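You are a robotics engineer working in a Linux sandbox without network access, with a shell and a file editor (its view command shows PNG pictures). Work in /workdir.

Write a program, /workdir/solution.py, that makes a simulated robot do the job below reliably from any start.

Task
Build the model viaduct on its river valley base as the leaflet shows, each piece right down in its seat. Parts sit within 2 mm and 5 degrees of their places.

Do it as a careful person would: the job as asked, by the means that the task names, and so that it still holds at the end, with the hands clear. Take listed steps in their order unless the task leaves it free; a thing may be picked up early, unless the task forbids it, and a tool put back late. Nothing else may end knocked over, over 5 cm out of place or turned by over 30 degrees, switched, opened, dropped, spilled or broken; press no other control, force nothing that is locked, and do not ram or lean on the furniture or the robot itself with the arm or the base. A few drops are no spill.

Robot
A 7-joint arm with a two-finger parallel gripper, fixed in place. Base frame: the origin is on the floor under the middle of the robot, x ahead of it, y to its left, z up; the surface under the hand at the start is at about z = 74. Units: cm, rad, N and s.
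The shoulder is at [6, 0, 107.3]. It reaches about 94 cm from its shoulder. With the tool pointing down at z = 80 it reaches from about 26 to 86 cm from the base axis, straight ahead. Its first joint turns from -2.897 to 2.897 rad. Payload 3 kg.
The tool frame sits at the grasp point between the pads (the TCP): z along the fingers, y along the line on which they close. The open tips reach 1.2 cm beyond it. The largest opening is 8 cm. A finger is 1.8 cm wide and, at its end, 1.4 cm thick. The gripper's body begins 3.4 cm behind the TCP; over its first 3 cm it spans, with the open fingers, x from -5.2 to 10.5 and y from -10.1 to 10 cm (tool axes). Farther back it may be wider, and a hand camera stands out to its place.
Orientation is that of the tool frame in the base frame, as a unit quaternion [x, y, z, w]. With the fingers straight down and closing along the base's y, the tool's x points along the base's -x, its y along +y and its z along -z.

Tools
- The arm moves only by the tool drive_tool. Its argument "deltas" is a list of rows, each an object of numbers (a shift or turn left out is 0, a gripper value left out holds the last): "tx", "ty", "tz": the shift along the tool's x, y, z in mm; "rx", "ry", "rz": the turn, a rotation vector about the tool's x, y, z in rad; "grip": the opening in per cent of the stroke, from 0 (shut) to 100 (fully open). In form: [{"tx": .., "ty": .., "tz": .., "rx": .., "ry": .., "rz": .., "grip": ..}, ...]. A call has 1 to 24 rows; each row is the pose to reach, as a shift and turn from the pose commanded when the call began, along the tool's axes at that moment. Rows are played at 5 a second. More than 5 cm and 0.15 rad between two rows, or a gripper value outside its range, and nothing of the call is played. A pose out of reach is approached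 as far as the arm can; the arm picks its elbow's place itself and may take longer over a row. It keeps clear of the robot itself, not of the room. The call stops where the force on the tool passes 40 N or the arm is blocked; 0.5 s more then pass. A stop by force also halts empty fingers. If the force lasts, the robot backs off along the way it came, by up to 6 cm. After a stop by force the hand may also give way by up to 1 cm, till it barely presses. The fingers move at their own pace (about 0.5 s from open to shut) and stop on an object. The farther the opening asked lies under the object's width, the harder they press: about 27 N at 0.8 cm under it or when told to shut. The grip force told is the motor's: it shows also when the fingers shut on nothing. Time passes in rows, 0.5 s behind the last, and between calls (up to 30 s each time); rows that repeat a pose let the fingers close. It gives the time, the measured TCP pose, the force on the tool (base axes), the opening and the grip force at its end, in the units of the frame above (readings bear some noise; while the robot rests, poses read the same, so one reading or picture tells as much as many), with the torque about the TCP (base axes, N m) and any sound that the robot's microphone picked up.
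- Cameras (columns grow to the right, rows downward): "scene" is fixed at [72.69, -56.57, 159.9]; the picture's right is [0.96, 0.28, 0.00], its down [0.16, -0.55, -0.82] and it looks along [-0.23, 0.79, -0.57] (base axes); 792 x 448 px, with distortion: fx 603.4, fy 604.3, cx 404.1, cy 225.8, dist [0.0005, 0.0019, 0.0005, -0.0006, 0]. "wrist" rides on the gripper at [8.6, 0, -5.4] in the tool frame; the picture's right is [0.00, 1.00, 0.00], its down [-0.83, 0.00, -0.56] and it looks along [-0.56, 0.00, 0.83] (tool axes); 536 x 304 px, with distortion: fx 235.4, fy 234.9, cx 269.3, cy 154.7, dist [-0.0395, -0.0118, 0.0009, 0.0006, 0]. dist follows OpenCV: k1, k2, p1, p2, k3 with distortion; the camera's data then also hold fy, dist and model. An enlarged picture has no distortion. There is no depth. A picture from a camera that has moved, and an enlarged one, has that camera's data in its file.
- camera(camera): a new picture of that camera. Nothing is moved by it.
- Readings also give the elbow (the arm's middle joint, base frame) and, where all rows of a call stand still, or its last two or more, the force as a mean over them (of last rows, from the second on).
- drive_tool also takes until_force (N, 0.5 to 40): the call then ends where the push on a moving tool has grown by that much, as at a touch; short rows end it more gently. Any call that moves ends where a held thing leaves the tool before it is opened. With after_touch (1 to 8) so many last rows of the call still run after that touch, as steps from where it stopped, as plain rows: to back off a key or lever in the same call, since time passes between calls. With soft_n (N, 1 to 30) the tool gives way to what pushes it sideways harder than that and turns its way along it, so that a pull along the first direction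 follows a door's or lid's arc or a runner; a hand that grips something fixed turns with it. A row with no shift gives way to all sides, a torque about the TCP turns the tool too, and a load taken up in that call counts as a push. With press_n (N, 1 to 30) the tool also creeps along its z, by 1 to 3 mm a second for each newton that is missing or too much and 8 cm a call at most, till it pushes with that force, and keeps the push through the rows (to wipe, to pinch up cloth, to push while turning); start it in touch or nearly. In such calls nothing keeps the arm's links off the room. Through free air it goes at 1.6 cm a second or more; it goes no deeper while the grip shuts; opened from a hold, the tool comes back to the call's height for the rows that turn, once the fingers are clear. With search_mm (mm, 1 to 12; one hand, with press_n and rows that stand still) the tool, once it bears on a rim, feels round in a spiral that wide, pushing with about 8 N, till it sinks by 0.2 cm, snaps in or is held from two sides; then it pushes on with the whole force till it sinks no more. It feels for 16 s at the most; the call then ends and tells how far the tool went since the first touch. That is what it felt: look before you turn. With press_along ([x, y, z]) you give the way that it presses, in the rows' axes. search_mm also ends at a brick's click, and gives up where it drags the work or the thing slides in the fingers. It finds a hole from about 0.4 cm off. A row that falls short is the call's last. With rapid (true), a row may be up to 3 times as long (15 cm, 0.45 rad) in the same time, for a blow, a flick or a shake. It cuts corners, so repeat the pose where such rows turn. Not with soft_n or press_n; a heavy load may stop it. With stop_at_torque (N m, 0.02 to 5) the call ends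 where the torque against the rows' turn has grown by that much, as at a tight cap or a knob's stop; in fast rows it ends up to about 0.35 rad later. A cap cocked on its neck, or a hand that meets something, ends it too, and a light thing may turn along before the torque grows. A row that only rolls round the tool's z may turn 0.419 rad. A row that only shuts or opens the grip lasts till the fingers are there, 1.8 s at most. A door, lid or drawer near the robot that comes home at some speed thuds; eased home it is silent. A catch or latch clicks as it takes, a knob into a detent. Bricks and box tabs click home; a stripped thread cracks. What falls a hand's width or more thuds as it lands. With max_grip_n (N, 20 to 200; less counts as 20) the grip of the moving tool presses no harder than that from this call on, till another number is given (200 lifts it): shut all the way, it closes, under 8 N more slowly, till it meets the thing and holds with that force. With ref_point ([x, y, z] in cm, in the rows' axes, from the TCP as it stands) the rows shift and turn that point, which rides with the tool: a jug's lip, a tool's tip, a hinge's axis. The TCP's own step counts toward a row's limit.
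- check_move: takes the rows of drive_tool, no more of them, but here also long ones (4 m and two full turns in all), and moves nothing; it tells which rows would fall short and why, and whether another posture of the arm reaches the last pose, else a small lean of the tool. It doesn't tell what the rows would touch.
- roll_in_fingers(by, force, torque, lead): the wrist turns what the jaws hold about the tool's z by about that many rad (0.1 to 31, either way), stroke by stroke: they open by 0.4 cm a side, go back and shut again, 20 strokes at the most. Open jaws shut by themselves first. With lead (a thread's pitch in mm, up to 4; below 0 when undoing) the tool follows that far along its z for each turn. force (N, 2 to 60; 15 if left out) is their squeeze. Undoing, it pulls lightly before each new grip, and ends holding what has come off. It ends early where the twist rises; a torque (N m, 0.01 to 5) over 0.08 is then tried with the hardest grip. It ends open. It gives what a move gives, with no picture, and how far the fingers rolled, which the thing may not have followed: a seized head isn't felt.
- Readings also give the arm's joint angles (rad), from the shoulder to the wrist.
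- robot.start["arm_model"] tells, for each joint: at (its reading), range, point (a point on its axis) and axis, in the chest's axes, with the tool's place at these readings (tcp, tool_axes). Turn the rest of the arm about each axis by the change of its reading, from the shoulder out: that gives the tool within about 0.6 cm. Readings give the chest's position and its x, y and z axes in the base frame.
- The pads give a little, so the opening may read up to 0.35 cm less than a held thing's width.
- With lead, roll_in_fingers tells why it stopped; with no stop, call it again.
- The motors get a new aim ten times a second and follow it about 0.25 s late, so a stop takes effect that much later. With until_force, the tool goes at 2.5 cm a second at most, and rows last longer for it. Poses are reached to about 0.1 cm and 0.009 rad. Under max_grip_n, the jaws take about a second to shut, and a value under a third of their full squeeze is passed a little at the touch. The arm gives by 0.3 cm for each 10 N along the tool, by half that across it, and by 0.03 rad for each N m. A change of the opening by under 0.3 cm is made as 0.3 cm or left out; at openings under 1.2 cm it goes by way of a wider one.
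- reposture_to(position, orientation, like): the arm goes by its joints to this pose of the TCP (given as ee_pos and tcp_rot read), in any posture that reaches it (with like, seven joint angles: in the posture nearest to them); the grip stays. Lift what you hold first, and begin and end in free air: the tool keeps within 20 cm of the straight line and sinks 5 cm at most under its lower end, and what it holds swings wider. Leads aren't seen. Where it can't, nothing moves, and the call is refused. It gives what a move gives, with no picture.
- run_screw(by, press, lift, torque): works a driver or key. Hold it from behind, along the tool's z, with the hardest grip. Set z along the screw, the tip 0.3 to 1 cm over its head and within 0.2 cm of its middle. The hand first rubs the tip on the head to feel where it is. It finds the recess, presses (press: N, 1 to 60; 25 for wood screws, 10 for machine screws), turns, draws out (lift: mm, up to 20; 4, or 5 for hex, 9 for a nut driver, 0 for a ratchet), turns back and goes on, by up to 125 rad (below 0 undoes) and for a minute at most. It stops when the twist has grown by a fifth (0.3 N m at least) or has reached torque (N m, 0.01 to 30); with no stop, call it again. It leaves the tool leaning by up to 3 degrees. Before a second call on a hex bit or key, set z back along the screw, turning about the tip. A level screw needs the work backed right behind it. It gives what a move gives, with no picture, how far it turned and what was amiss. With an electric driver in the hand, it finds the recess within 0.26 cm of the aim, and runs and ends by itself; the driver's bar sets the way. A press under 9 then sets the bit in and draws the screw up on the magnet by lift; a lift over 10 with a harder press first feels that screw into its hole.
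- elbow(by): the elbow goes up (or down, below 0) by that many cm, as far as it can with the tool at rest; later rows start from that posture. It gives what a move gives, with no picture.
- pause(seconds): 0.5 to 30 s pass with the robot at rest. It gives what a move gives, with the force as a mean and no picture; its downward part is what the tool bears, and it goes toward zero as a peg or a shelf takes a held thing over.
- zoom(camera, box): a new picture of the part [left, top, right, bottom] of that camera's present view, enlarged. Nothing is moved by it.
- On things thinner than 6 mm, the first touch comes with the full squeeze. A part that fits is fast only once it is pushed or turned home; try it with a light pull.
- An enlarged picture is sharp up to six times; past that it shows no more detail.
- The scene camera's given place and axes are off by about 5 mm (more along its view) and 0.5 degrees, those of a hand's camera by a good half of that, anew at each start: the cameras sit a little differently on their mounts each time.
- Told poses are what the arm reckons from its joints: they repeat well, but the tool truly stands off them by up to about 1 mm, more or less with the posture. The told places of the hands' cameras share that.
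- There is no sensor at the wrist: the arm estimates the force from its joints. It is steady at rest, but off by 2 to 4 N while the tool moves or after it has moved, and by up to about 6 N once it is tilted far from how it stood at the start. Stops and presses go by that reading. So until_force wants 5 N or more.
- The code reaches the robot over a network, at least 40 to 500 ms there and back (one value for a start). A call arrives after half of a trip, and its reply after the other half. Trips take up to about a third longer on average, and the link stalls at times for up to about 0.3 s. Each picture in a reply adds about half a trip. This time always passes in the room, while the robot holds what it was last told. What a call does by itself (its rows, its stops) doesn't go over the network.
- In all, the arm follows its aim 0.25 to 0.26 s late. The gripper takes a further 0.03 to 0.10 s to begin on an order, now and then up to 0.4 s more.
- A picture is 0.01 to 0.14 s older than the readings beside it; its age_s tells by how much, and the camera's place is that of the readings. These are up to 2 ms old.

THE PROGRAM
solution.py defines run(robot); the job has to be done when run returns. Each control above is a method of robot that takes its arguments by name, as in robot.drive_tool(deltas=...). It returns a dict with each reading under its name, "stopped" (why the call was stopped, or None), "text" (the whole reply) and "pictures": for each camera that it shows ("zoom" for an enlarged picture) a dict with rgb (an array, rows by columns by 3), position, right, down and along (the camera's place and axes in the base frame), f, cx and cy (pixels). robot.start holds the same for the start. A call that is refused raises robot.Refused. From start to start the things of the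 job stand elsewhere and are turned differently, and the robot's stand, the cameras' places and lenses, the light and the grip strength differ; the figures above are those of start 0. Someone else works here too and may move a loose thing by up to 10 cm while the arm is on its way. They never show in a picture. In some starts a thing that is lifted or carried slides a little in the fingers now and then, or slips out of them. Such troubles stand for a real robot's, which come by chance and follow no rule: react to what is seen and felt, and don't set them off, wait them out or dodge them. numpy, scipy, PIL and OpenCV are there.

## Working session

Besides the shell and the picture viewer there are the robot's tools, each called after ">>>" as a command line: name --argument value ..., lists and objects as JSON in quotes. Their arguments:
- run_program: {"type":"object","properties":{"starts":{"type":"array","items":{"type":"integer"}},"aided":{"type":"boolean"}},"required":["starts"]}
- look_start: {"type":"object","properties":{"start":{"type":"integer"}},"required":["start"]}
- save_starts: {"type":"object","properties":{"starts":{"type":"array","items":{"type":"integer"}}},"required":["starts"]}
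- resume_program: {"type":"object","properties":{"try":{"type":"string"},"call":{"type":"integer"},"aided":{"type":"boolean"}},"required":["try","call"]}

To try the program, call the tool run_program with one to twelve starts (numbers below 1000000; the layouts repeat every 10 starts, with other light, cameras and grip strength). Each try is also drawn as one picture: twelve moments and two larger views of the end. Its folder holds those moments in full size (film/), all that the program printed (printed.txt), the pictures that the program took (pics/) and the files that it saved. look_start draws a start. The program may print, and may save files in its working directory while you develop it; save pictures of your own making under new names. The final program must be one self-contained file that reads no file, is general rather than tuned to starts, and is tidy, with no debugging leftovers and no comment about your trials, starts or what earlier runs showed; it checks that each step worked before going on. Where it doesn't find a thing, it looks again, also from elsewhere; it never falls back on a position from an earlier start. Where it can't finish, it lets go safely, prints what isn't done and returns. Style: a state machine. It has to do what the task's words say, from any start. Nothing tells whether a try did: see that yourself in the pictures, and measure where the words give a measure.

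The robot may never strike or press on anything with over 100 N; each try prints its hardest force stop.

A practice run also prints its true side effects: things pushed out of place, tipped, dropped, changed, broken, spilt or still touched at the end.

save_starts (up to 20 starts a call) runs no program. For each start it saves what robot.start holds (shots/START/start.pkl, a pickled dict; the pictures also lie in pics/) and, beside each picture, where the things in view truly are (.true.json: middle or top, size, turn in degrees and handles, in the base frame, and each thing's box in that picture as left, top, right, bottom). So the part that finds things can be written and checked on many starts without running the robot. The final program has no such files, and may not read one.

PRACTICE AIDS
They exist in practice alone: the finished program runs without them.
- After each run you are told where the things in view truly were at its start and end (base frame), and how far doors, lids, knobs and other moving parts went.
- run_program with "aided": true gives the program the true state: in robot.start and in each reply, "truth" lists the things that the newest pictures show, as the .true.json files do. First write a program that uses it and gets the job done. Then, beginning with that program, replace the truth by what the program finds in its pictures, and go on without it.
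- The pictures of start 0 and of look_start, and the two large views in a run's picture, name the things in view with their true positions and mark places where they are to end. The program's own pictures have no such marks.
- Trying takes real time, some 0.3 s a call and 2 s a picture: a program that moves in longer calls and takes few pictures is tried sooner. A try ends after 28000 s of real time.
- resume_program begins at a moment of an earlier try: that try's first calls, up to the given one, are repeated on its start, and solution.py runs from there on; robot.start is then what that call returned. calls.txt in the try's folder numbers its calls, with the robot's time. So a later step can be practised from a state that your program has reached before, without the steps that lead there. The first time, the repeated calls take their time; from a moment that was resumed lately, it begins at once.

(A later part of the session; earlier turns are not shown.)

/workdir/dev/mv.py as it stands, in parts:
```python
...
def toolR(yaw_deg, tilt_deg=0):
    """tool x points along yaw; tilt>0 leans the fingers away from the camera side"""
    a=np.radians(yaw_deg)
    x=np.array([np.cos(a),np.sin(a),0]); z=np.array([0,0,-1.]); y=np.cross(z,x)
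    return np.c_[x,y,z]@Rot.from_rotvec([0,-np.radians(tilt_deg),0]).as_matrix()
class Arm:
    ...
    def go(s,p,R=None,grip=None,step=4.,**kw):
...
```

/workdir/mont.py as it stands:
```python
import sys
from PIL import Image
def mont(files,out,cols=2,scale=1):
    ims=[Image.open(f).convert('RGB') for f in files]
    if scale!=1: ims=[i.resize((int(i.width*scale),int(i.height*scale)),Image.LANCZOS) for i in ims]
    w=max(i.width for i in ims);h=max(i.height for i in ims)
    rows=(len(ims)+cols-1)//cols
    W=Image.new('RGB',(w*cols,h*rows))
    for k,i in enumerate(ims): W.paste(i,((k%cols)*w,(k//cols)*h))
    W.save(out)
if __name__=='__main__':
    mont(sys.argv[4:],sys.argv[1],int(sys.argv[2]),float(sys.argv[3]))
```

View /tmp/a.png

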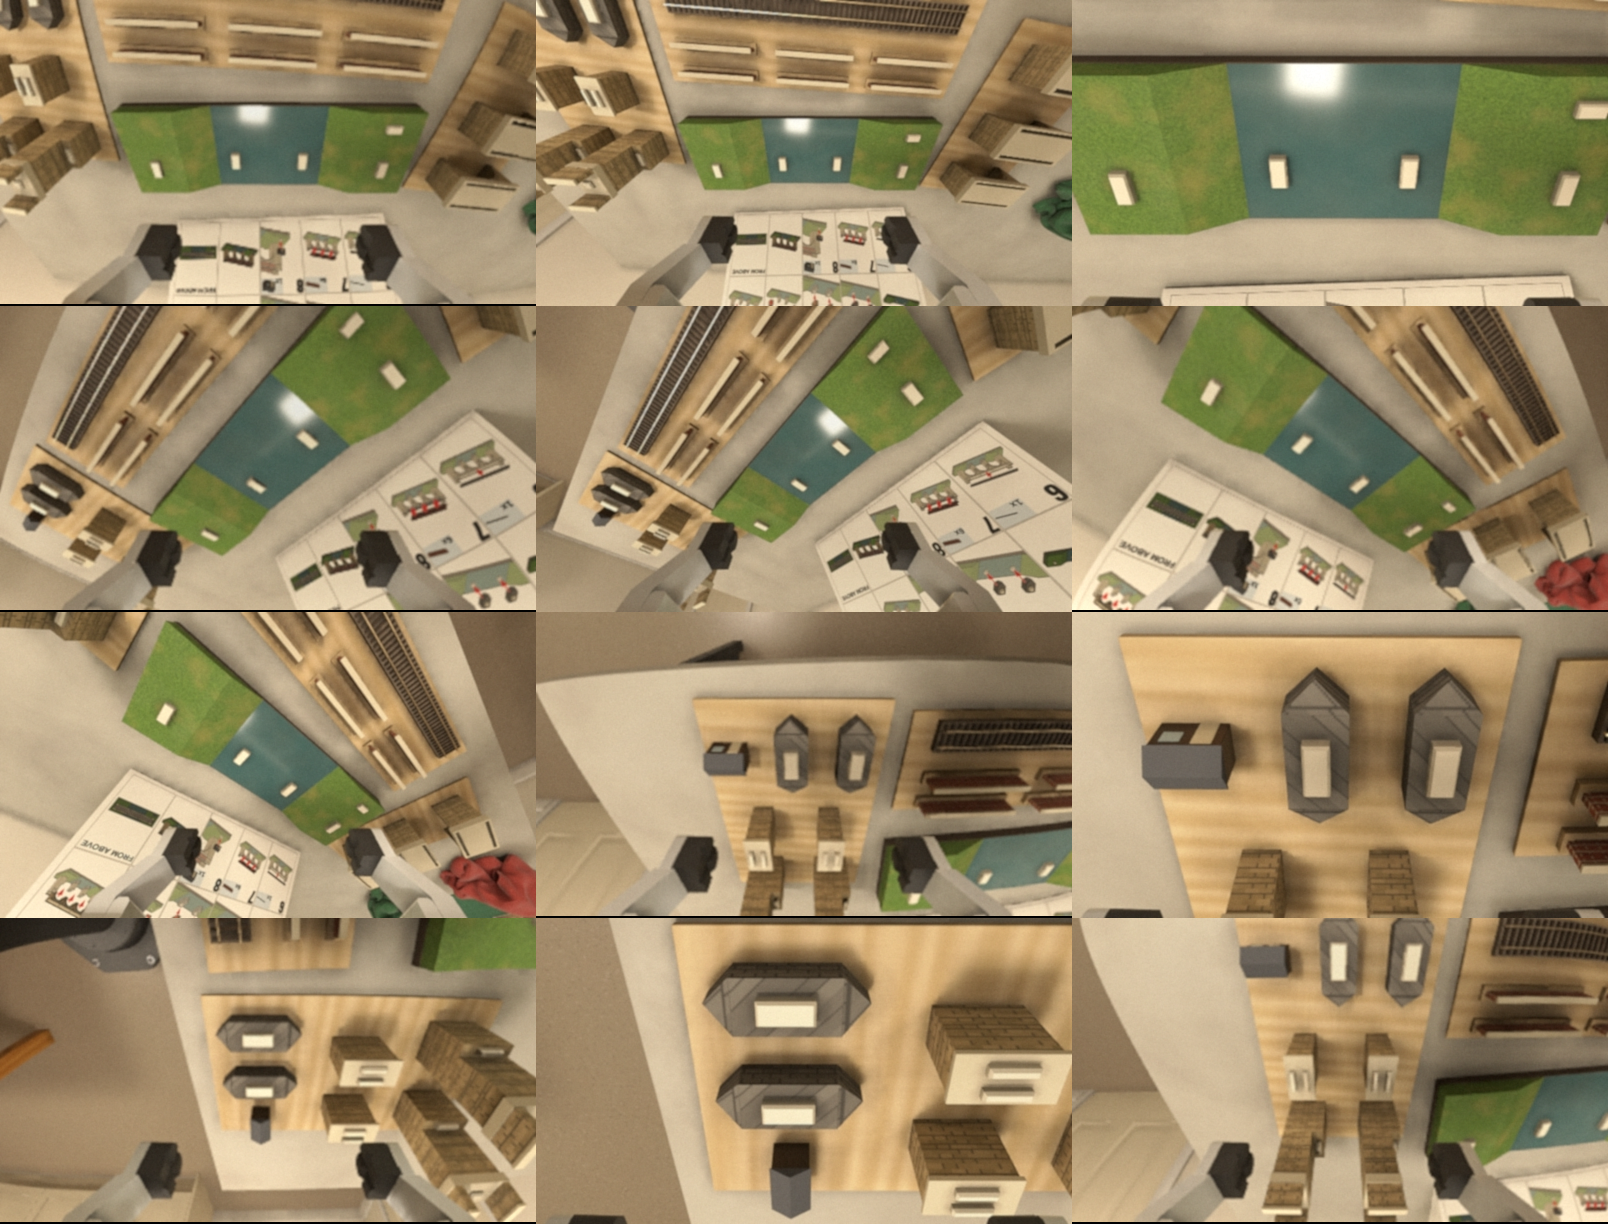

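View /tmp/b.png

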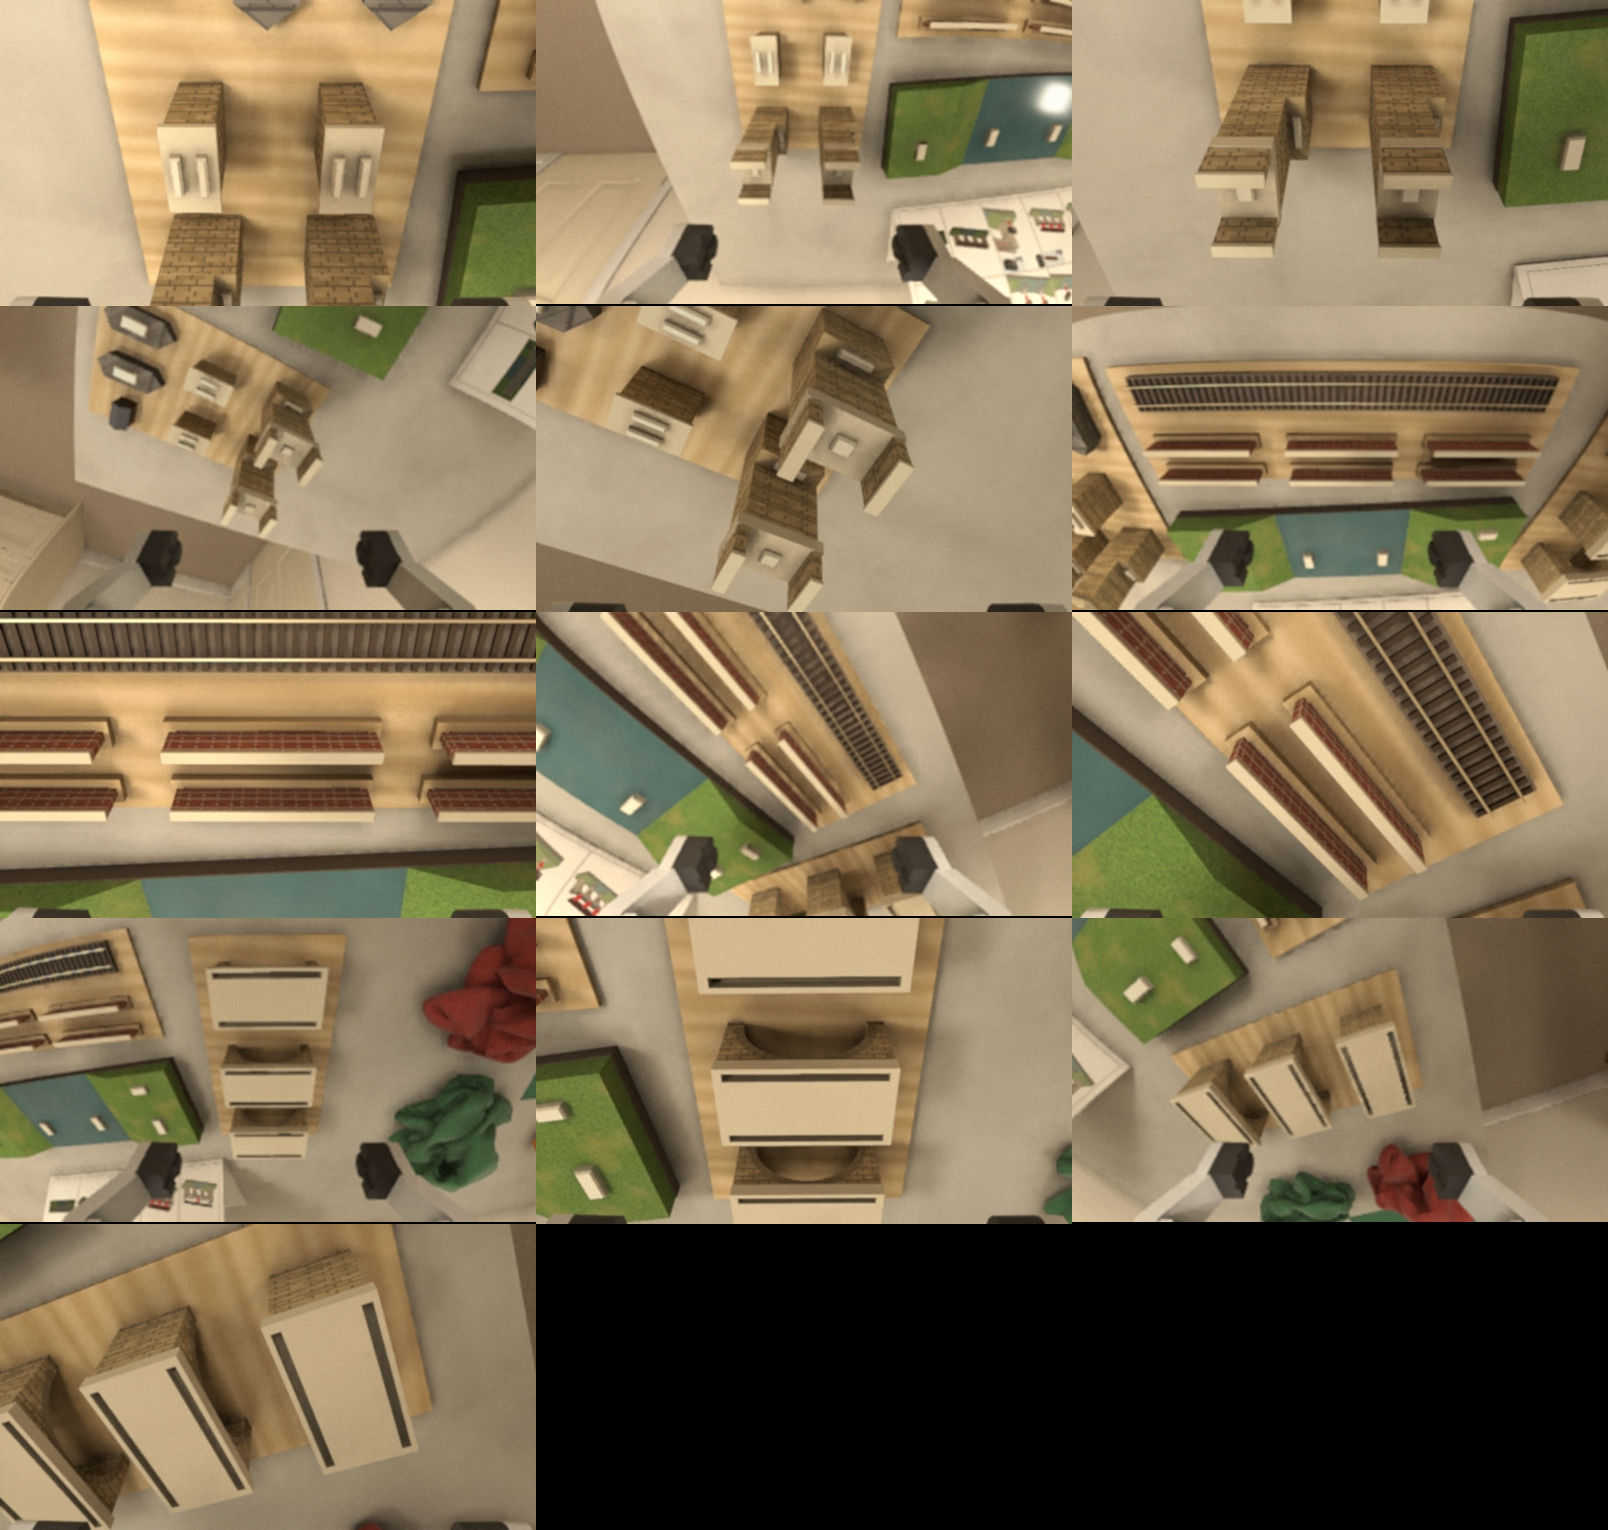

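```bash
cd /workdir
cat > dev/ortho.py <<'E'
import numpy as np, cv2, pickle
def ortho(p,c,yaw,z,sx,sy,res,grid=1):
    a=np.radians(yaw); ex=np.array([np.cos(a),np.sin(a),0]); ey=np.array([-np.sin(a),np.cos(a),0])
    u=(np.arange(int(sx*res))/res-sx/2); v=(sy/2-np.arange(int(sy*res))/res)
    P=np.array([c[0],c[1],z])+u[None,:,None]*ex+v[:,None,None]*ey
    Q=(P-p['position'])@np.c_[p['right'],p['down'],p['along']]
    im=cv2.remap(p['rgb'],(Q[...,0]/Q[...,2]*p['f']+p['cx']).astype('f4'),(Q[...,1]/Q[...,2]*p['f']+p['cy']).astype('f4'),cv2.INTER_CUBIC)
    o=im.copy()
    for k in range(-int(sx/2),int(sx/2)+1):
        x=int((k+sx/2)*res); cv2.line(o,(x,0),(x,o.shape[0]),(255,0,0) if k%5==0 else (0,0,255),1)
    for k in range(-int(sy/2),int(sy/2)+1):
        y=int((sy/2-k)*res); cv2.line(o,(0,y),(o.shape[1],y),(255,0,0) if k%5==0 else (0,0,255),1)
    return cv2.addWeighted(im,.7,o,.3,0)
E
python3 -c "
import sys;sys.path.insert(0,'dev')
from ortho import *
L=pickle.load(open('runs/004_start6/log.pkl','rb'))
g=lambda i:L[i]['pictures']['zoom']
a=ortho(g(1),(44.6,59.4),-41,77.8,48,18,25); b=ortho(g(2),(44.6,59.4),-41,75.8,48,18,25)
cv2.imwrite('/tmp/a.png',np.vstack([a,b])[...,::-1])
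from scipy.spatial.transform import Rotation as Rot
"
cat dev/mv.py > solution.py; cat >> solution.py <<'E'
def run(robot):
    a=Arm(robot)
    log=[]
    def view(c,yaw,tilt,dist,zooms=(2,)):
        R=toolR(yaw,tilt); al=R@np.array([-.5623,0,.827])
        p=np.array(c)-al*dist-R@np.array([8.6,0,-5.4])
        a.go([a.p[0],a.p[1],max(a.p[2],98)])
        a.go([p[0],p[1],max(p[2],98)],R)
        r=a.go(p,R)
        if r['stopped']: print(c,r['stopped'])
        for z in zooms:
            q=robot.zoom(camera='wrist',box=[268-268/z,152-152/z,268+268/z,152+152/z]); log.append((r,q['pictures']['zoom']))
    B=lambda x,y,z:[44.6+x*.7547+y*.656,59.4-x*.656+y*.7547,z]
    for x in (-16,-5,5,16): view(B(x,0,77),229,0,24,(1,2))
    view(B(-16,0,77),300,0,24,(1,2)); view(B(12,0,77),160,0,26,(1,2)); view(B(0,0,77),139,0,26,(1,2));view(B(0,0,77),319,0,26,(1,2))
    view(B(0,0,77),229,20,34,(1,2))
    view([52,22.6,76],223,0,20,(2,3))
    view([56,18,76],270,10,22,(2,4))
    view([58.3,15.7,76],330,0,22,(2,4))
    view([58.3,15.7,76],223,25,24,(2,5))
    view([52,22.6,76],170,15,24,(2,3))
    view([58.8,30.4,79],200,0,22,(2,3.5))
    view([64.3,24.5,79],260,10,24,(2,3.5))
    view([65.6,37.8,83],140,10,27,(1.2,2))
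    view([65.6,37.8,87],223,-10,22,(1.2,3))
    view([65.6,37.8,83],200,25,30,(1.2,2))
    view([71.9,31.1,84],280,5,27,(1.2,2))
    view([32.7,46.8,76],225,10,20,(1,3))
    view([22.8,56.7,76],180,10,20,(2,3.5))
    view([15.3,56.8,75.5],260,0,20,(2,5))
    view([42.6,29.4,75.5],170,0,20,(2,5))
    view([6.7,72.3,79],220,20,26,(1.5,2.5))
    view([6.7,72.3,79],280,10,24,(1.5,2.5))
    view([6.7,72.3,81],220,-15,20,(1.5,2.5))
    view([14.6,79,80],300,0,24,(1.5,2.5))
    pickle.dump(log,open('log.pkl','wb'))
E
```

```text
(no output)
```

>>> run_program --starts '[6]'

```text
start 6: the program ran to its end; ended at 170 s after 141 calls; force stops 0; side effects: none; picture: runs/005_start6/film.png
truly, at the start (base frame, cm): river valley base middle [44.6, 59.4, 76.2], turned -41.0 degrees; pier footing middle [49.9, 24.9, 76.1], turned -47.0 degrees; viaduct pier middle [58.8, 30.4, 77.6], turned -47.0 degrees; viaduct abutment middle [65.6, 37.8, 81.9], turned -47.0 degrees; pier footing middle [54.1, 20.3, 76.1], turned -47.0 degrees; viaduct pier middle [64.3, 24.5, 77.6], turned -47.0 degrees; viaduct abutment middle [71.9, 31.1, 81.9], turned -47.0 degrees; viaduct arch middle [6.7, 72.3, 77.9], turned -50.0 degrees; viaduct arch middle [14.6, 79.0, 77.9], turned -50.0 degrees; viaduct arch middle [22.6, 85.8, 77.9], turned -50.0 degrees; ballasted track middle [29.0, 43.1, 75.2], turned -45.0 degrees; brick parapet middle [22.8, 56.7, 76.0], turned -45.0 degrees; brick parapet middle [32.7, 46.8, 76.0], turned -45.0 degrees; brick parapet middle [42.6, 36.9, 76.0], turned -45.0 degrees; brick parapet middle [25.3, 59.3, 76.0], turned -45.0 degrees; brick parapet middle [35.2, 49.4, 76.0], turned -45.0 degrees
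truly, at the end (base frame, cm): river valley base middle [44.6, 59.4, 76.2], turned -41.0 degrees; pier footing middle [49.9, 24.9, 76.1], turned -47.0 degrees; viaduct pier middle [58.8, 30.4, 77.6], turned -47.0 degrees; viaduct abutment middle [65.6, 37.8, 81.9], turned -47.0 degrees; pier footing middle [54.1, 20.3, 76.1], turned -47.0 degrees; viaduct pier middle [64.3, 24.5, 77.6], turned -47.0 degrees; viaduct abutment middle [71.9, 31.1, 81.9], turned -47.0 degrees; viaduct arch middle [6.7, 72.3, 77.9], turned -50.0 degrees; viaduct arch middle [14.6, 79.0, 77.9], turned -50.0 degrees; viaduct arch middle [22.6, 85.8, 77.9], turned -50.0 degrees; ballasted track middle [29.0, 43.1, 75.2], turned -45.0 degrees; brick parapet middle [22.8, 56.7, 76.0], turned -45.0 degrees; brick parapet middle [32.7, 46.8, 76.0], turned -45.0 degrees; brick parapet middle [42.6, 36.9, 76.0], turned -45.0 degrees; brick parapet middle [25.3, 59.3, 76.0], turned -45.0 degrees; brick parapet middle [35.2, 49.4, 76.0], turned -45.0 degrees
```

View /tmp/a.png

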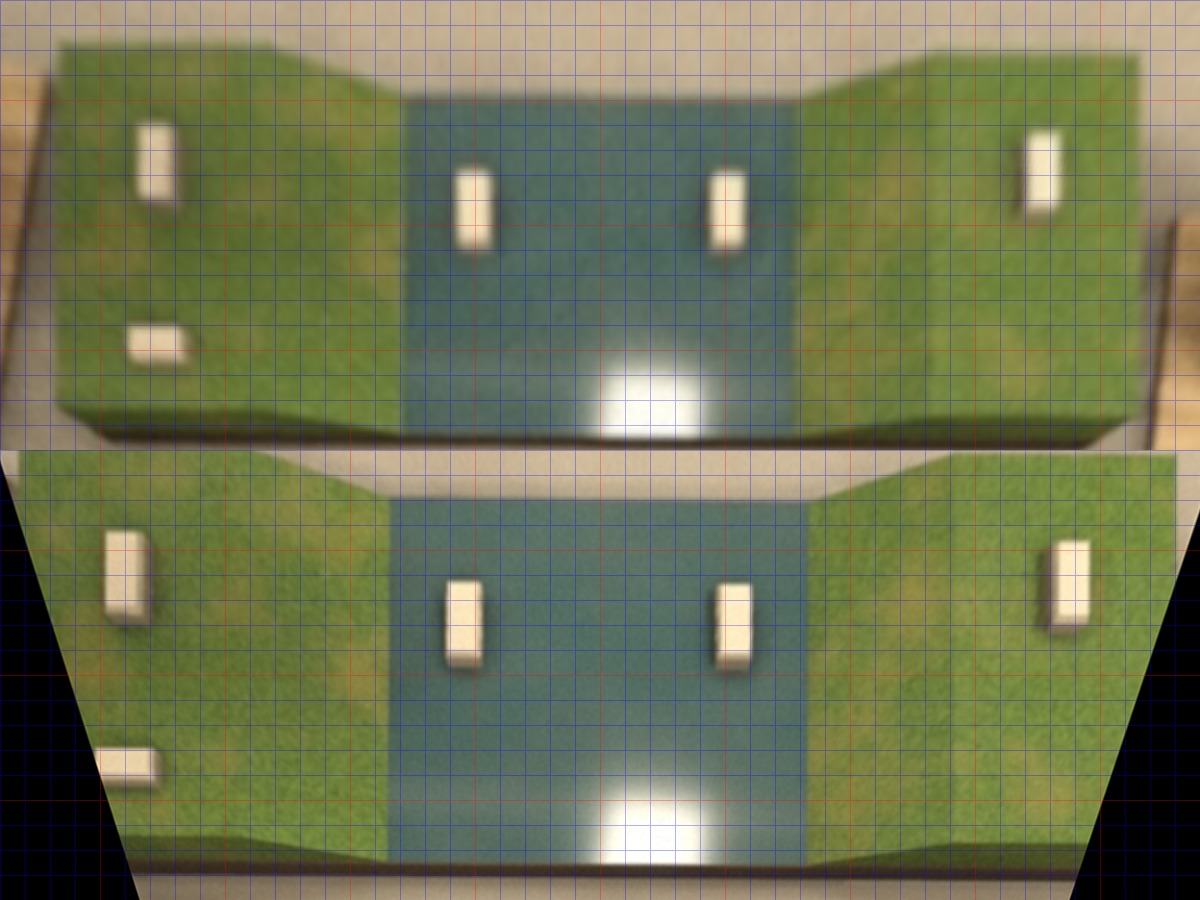

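```bash
cd /workdir/runs/005_start6; cat printed.txt; python3 -c "
import pickle
from PIL import Image
L=pickle.load(open('log.pkl','rb'))
for i,(r,p) in enumerate(L): Image.fromarray(p['rgb']).save(f'/tmp/w{i:02d}.png')
print(len(L))
"; cd /tmp; python3 /workdir/mont.py /tmp/a.png 3 1 w19.png w21.png w23.png w25.png w27.png w29.png w33.png w35.png w36.png w41.png w43.png w45.png w49.png w51.png w53.png
```

```text
56
```

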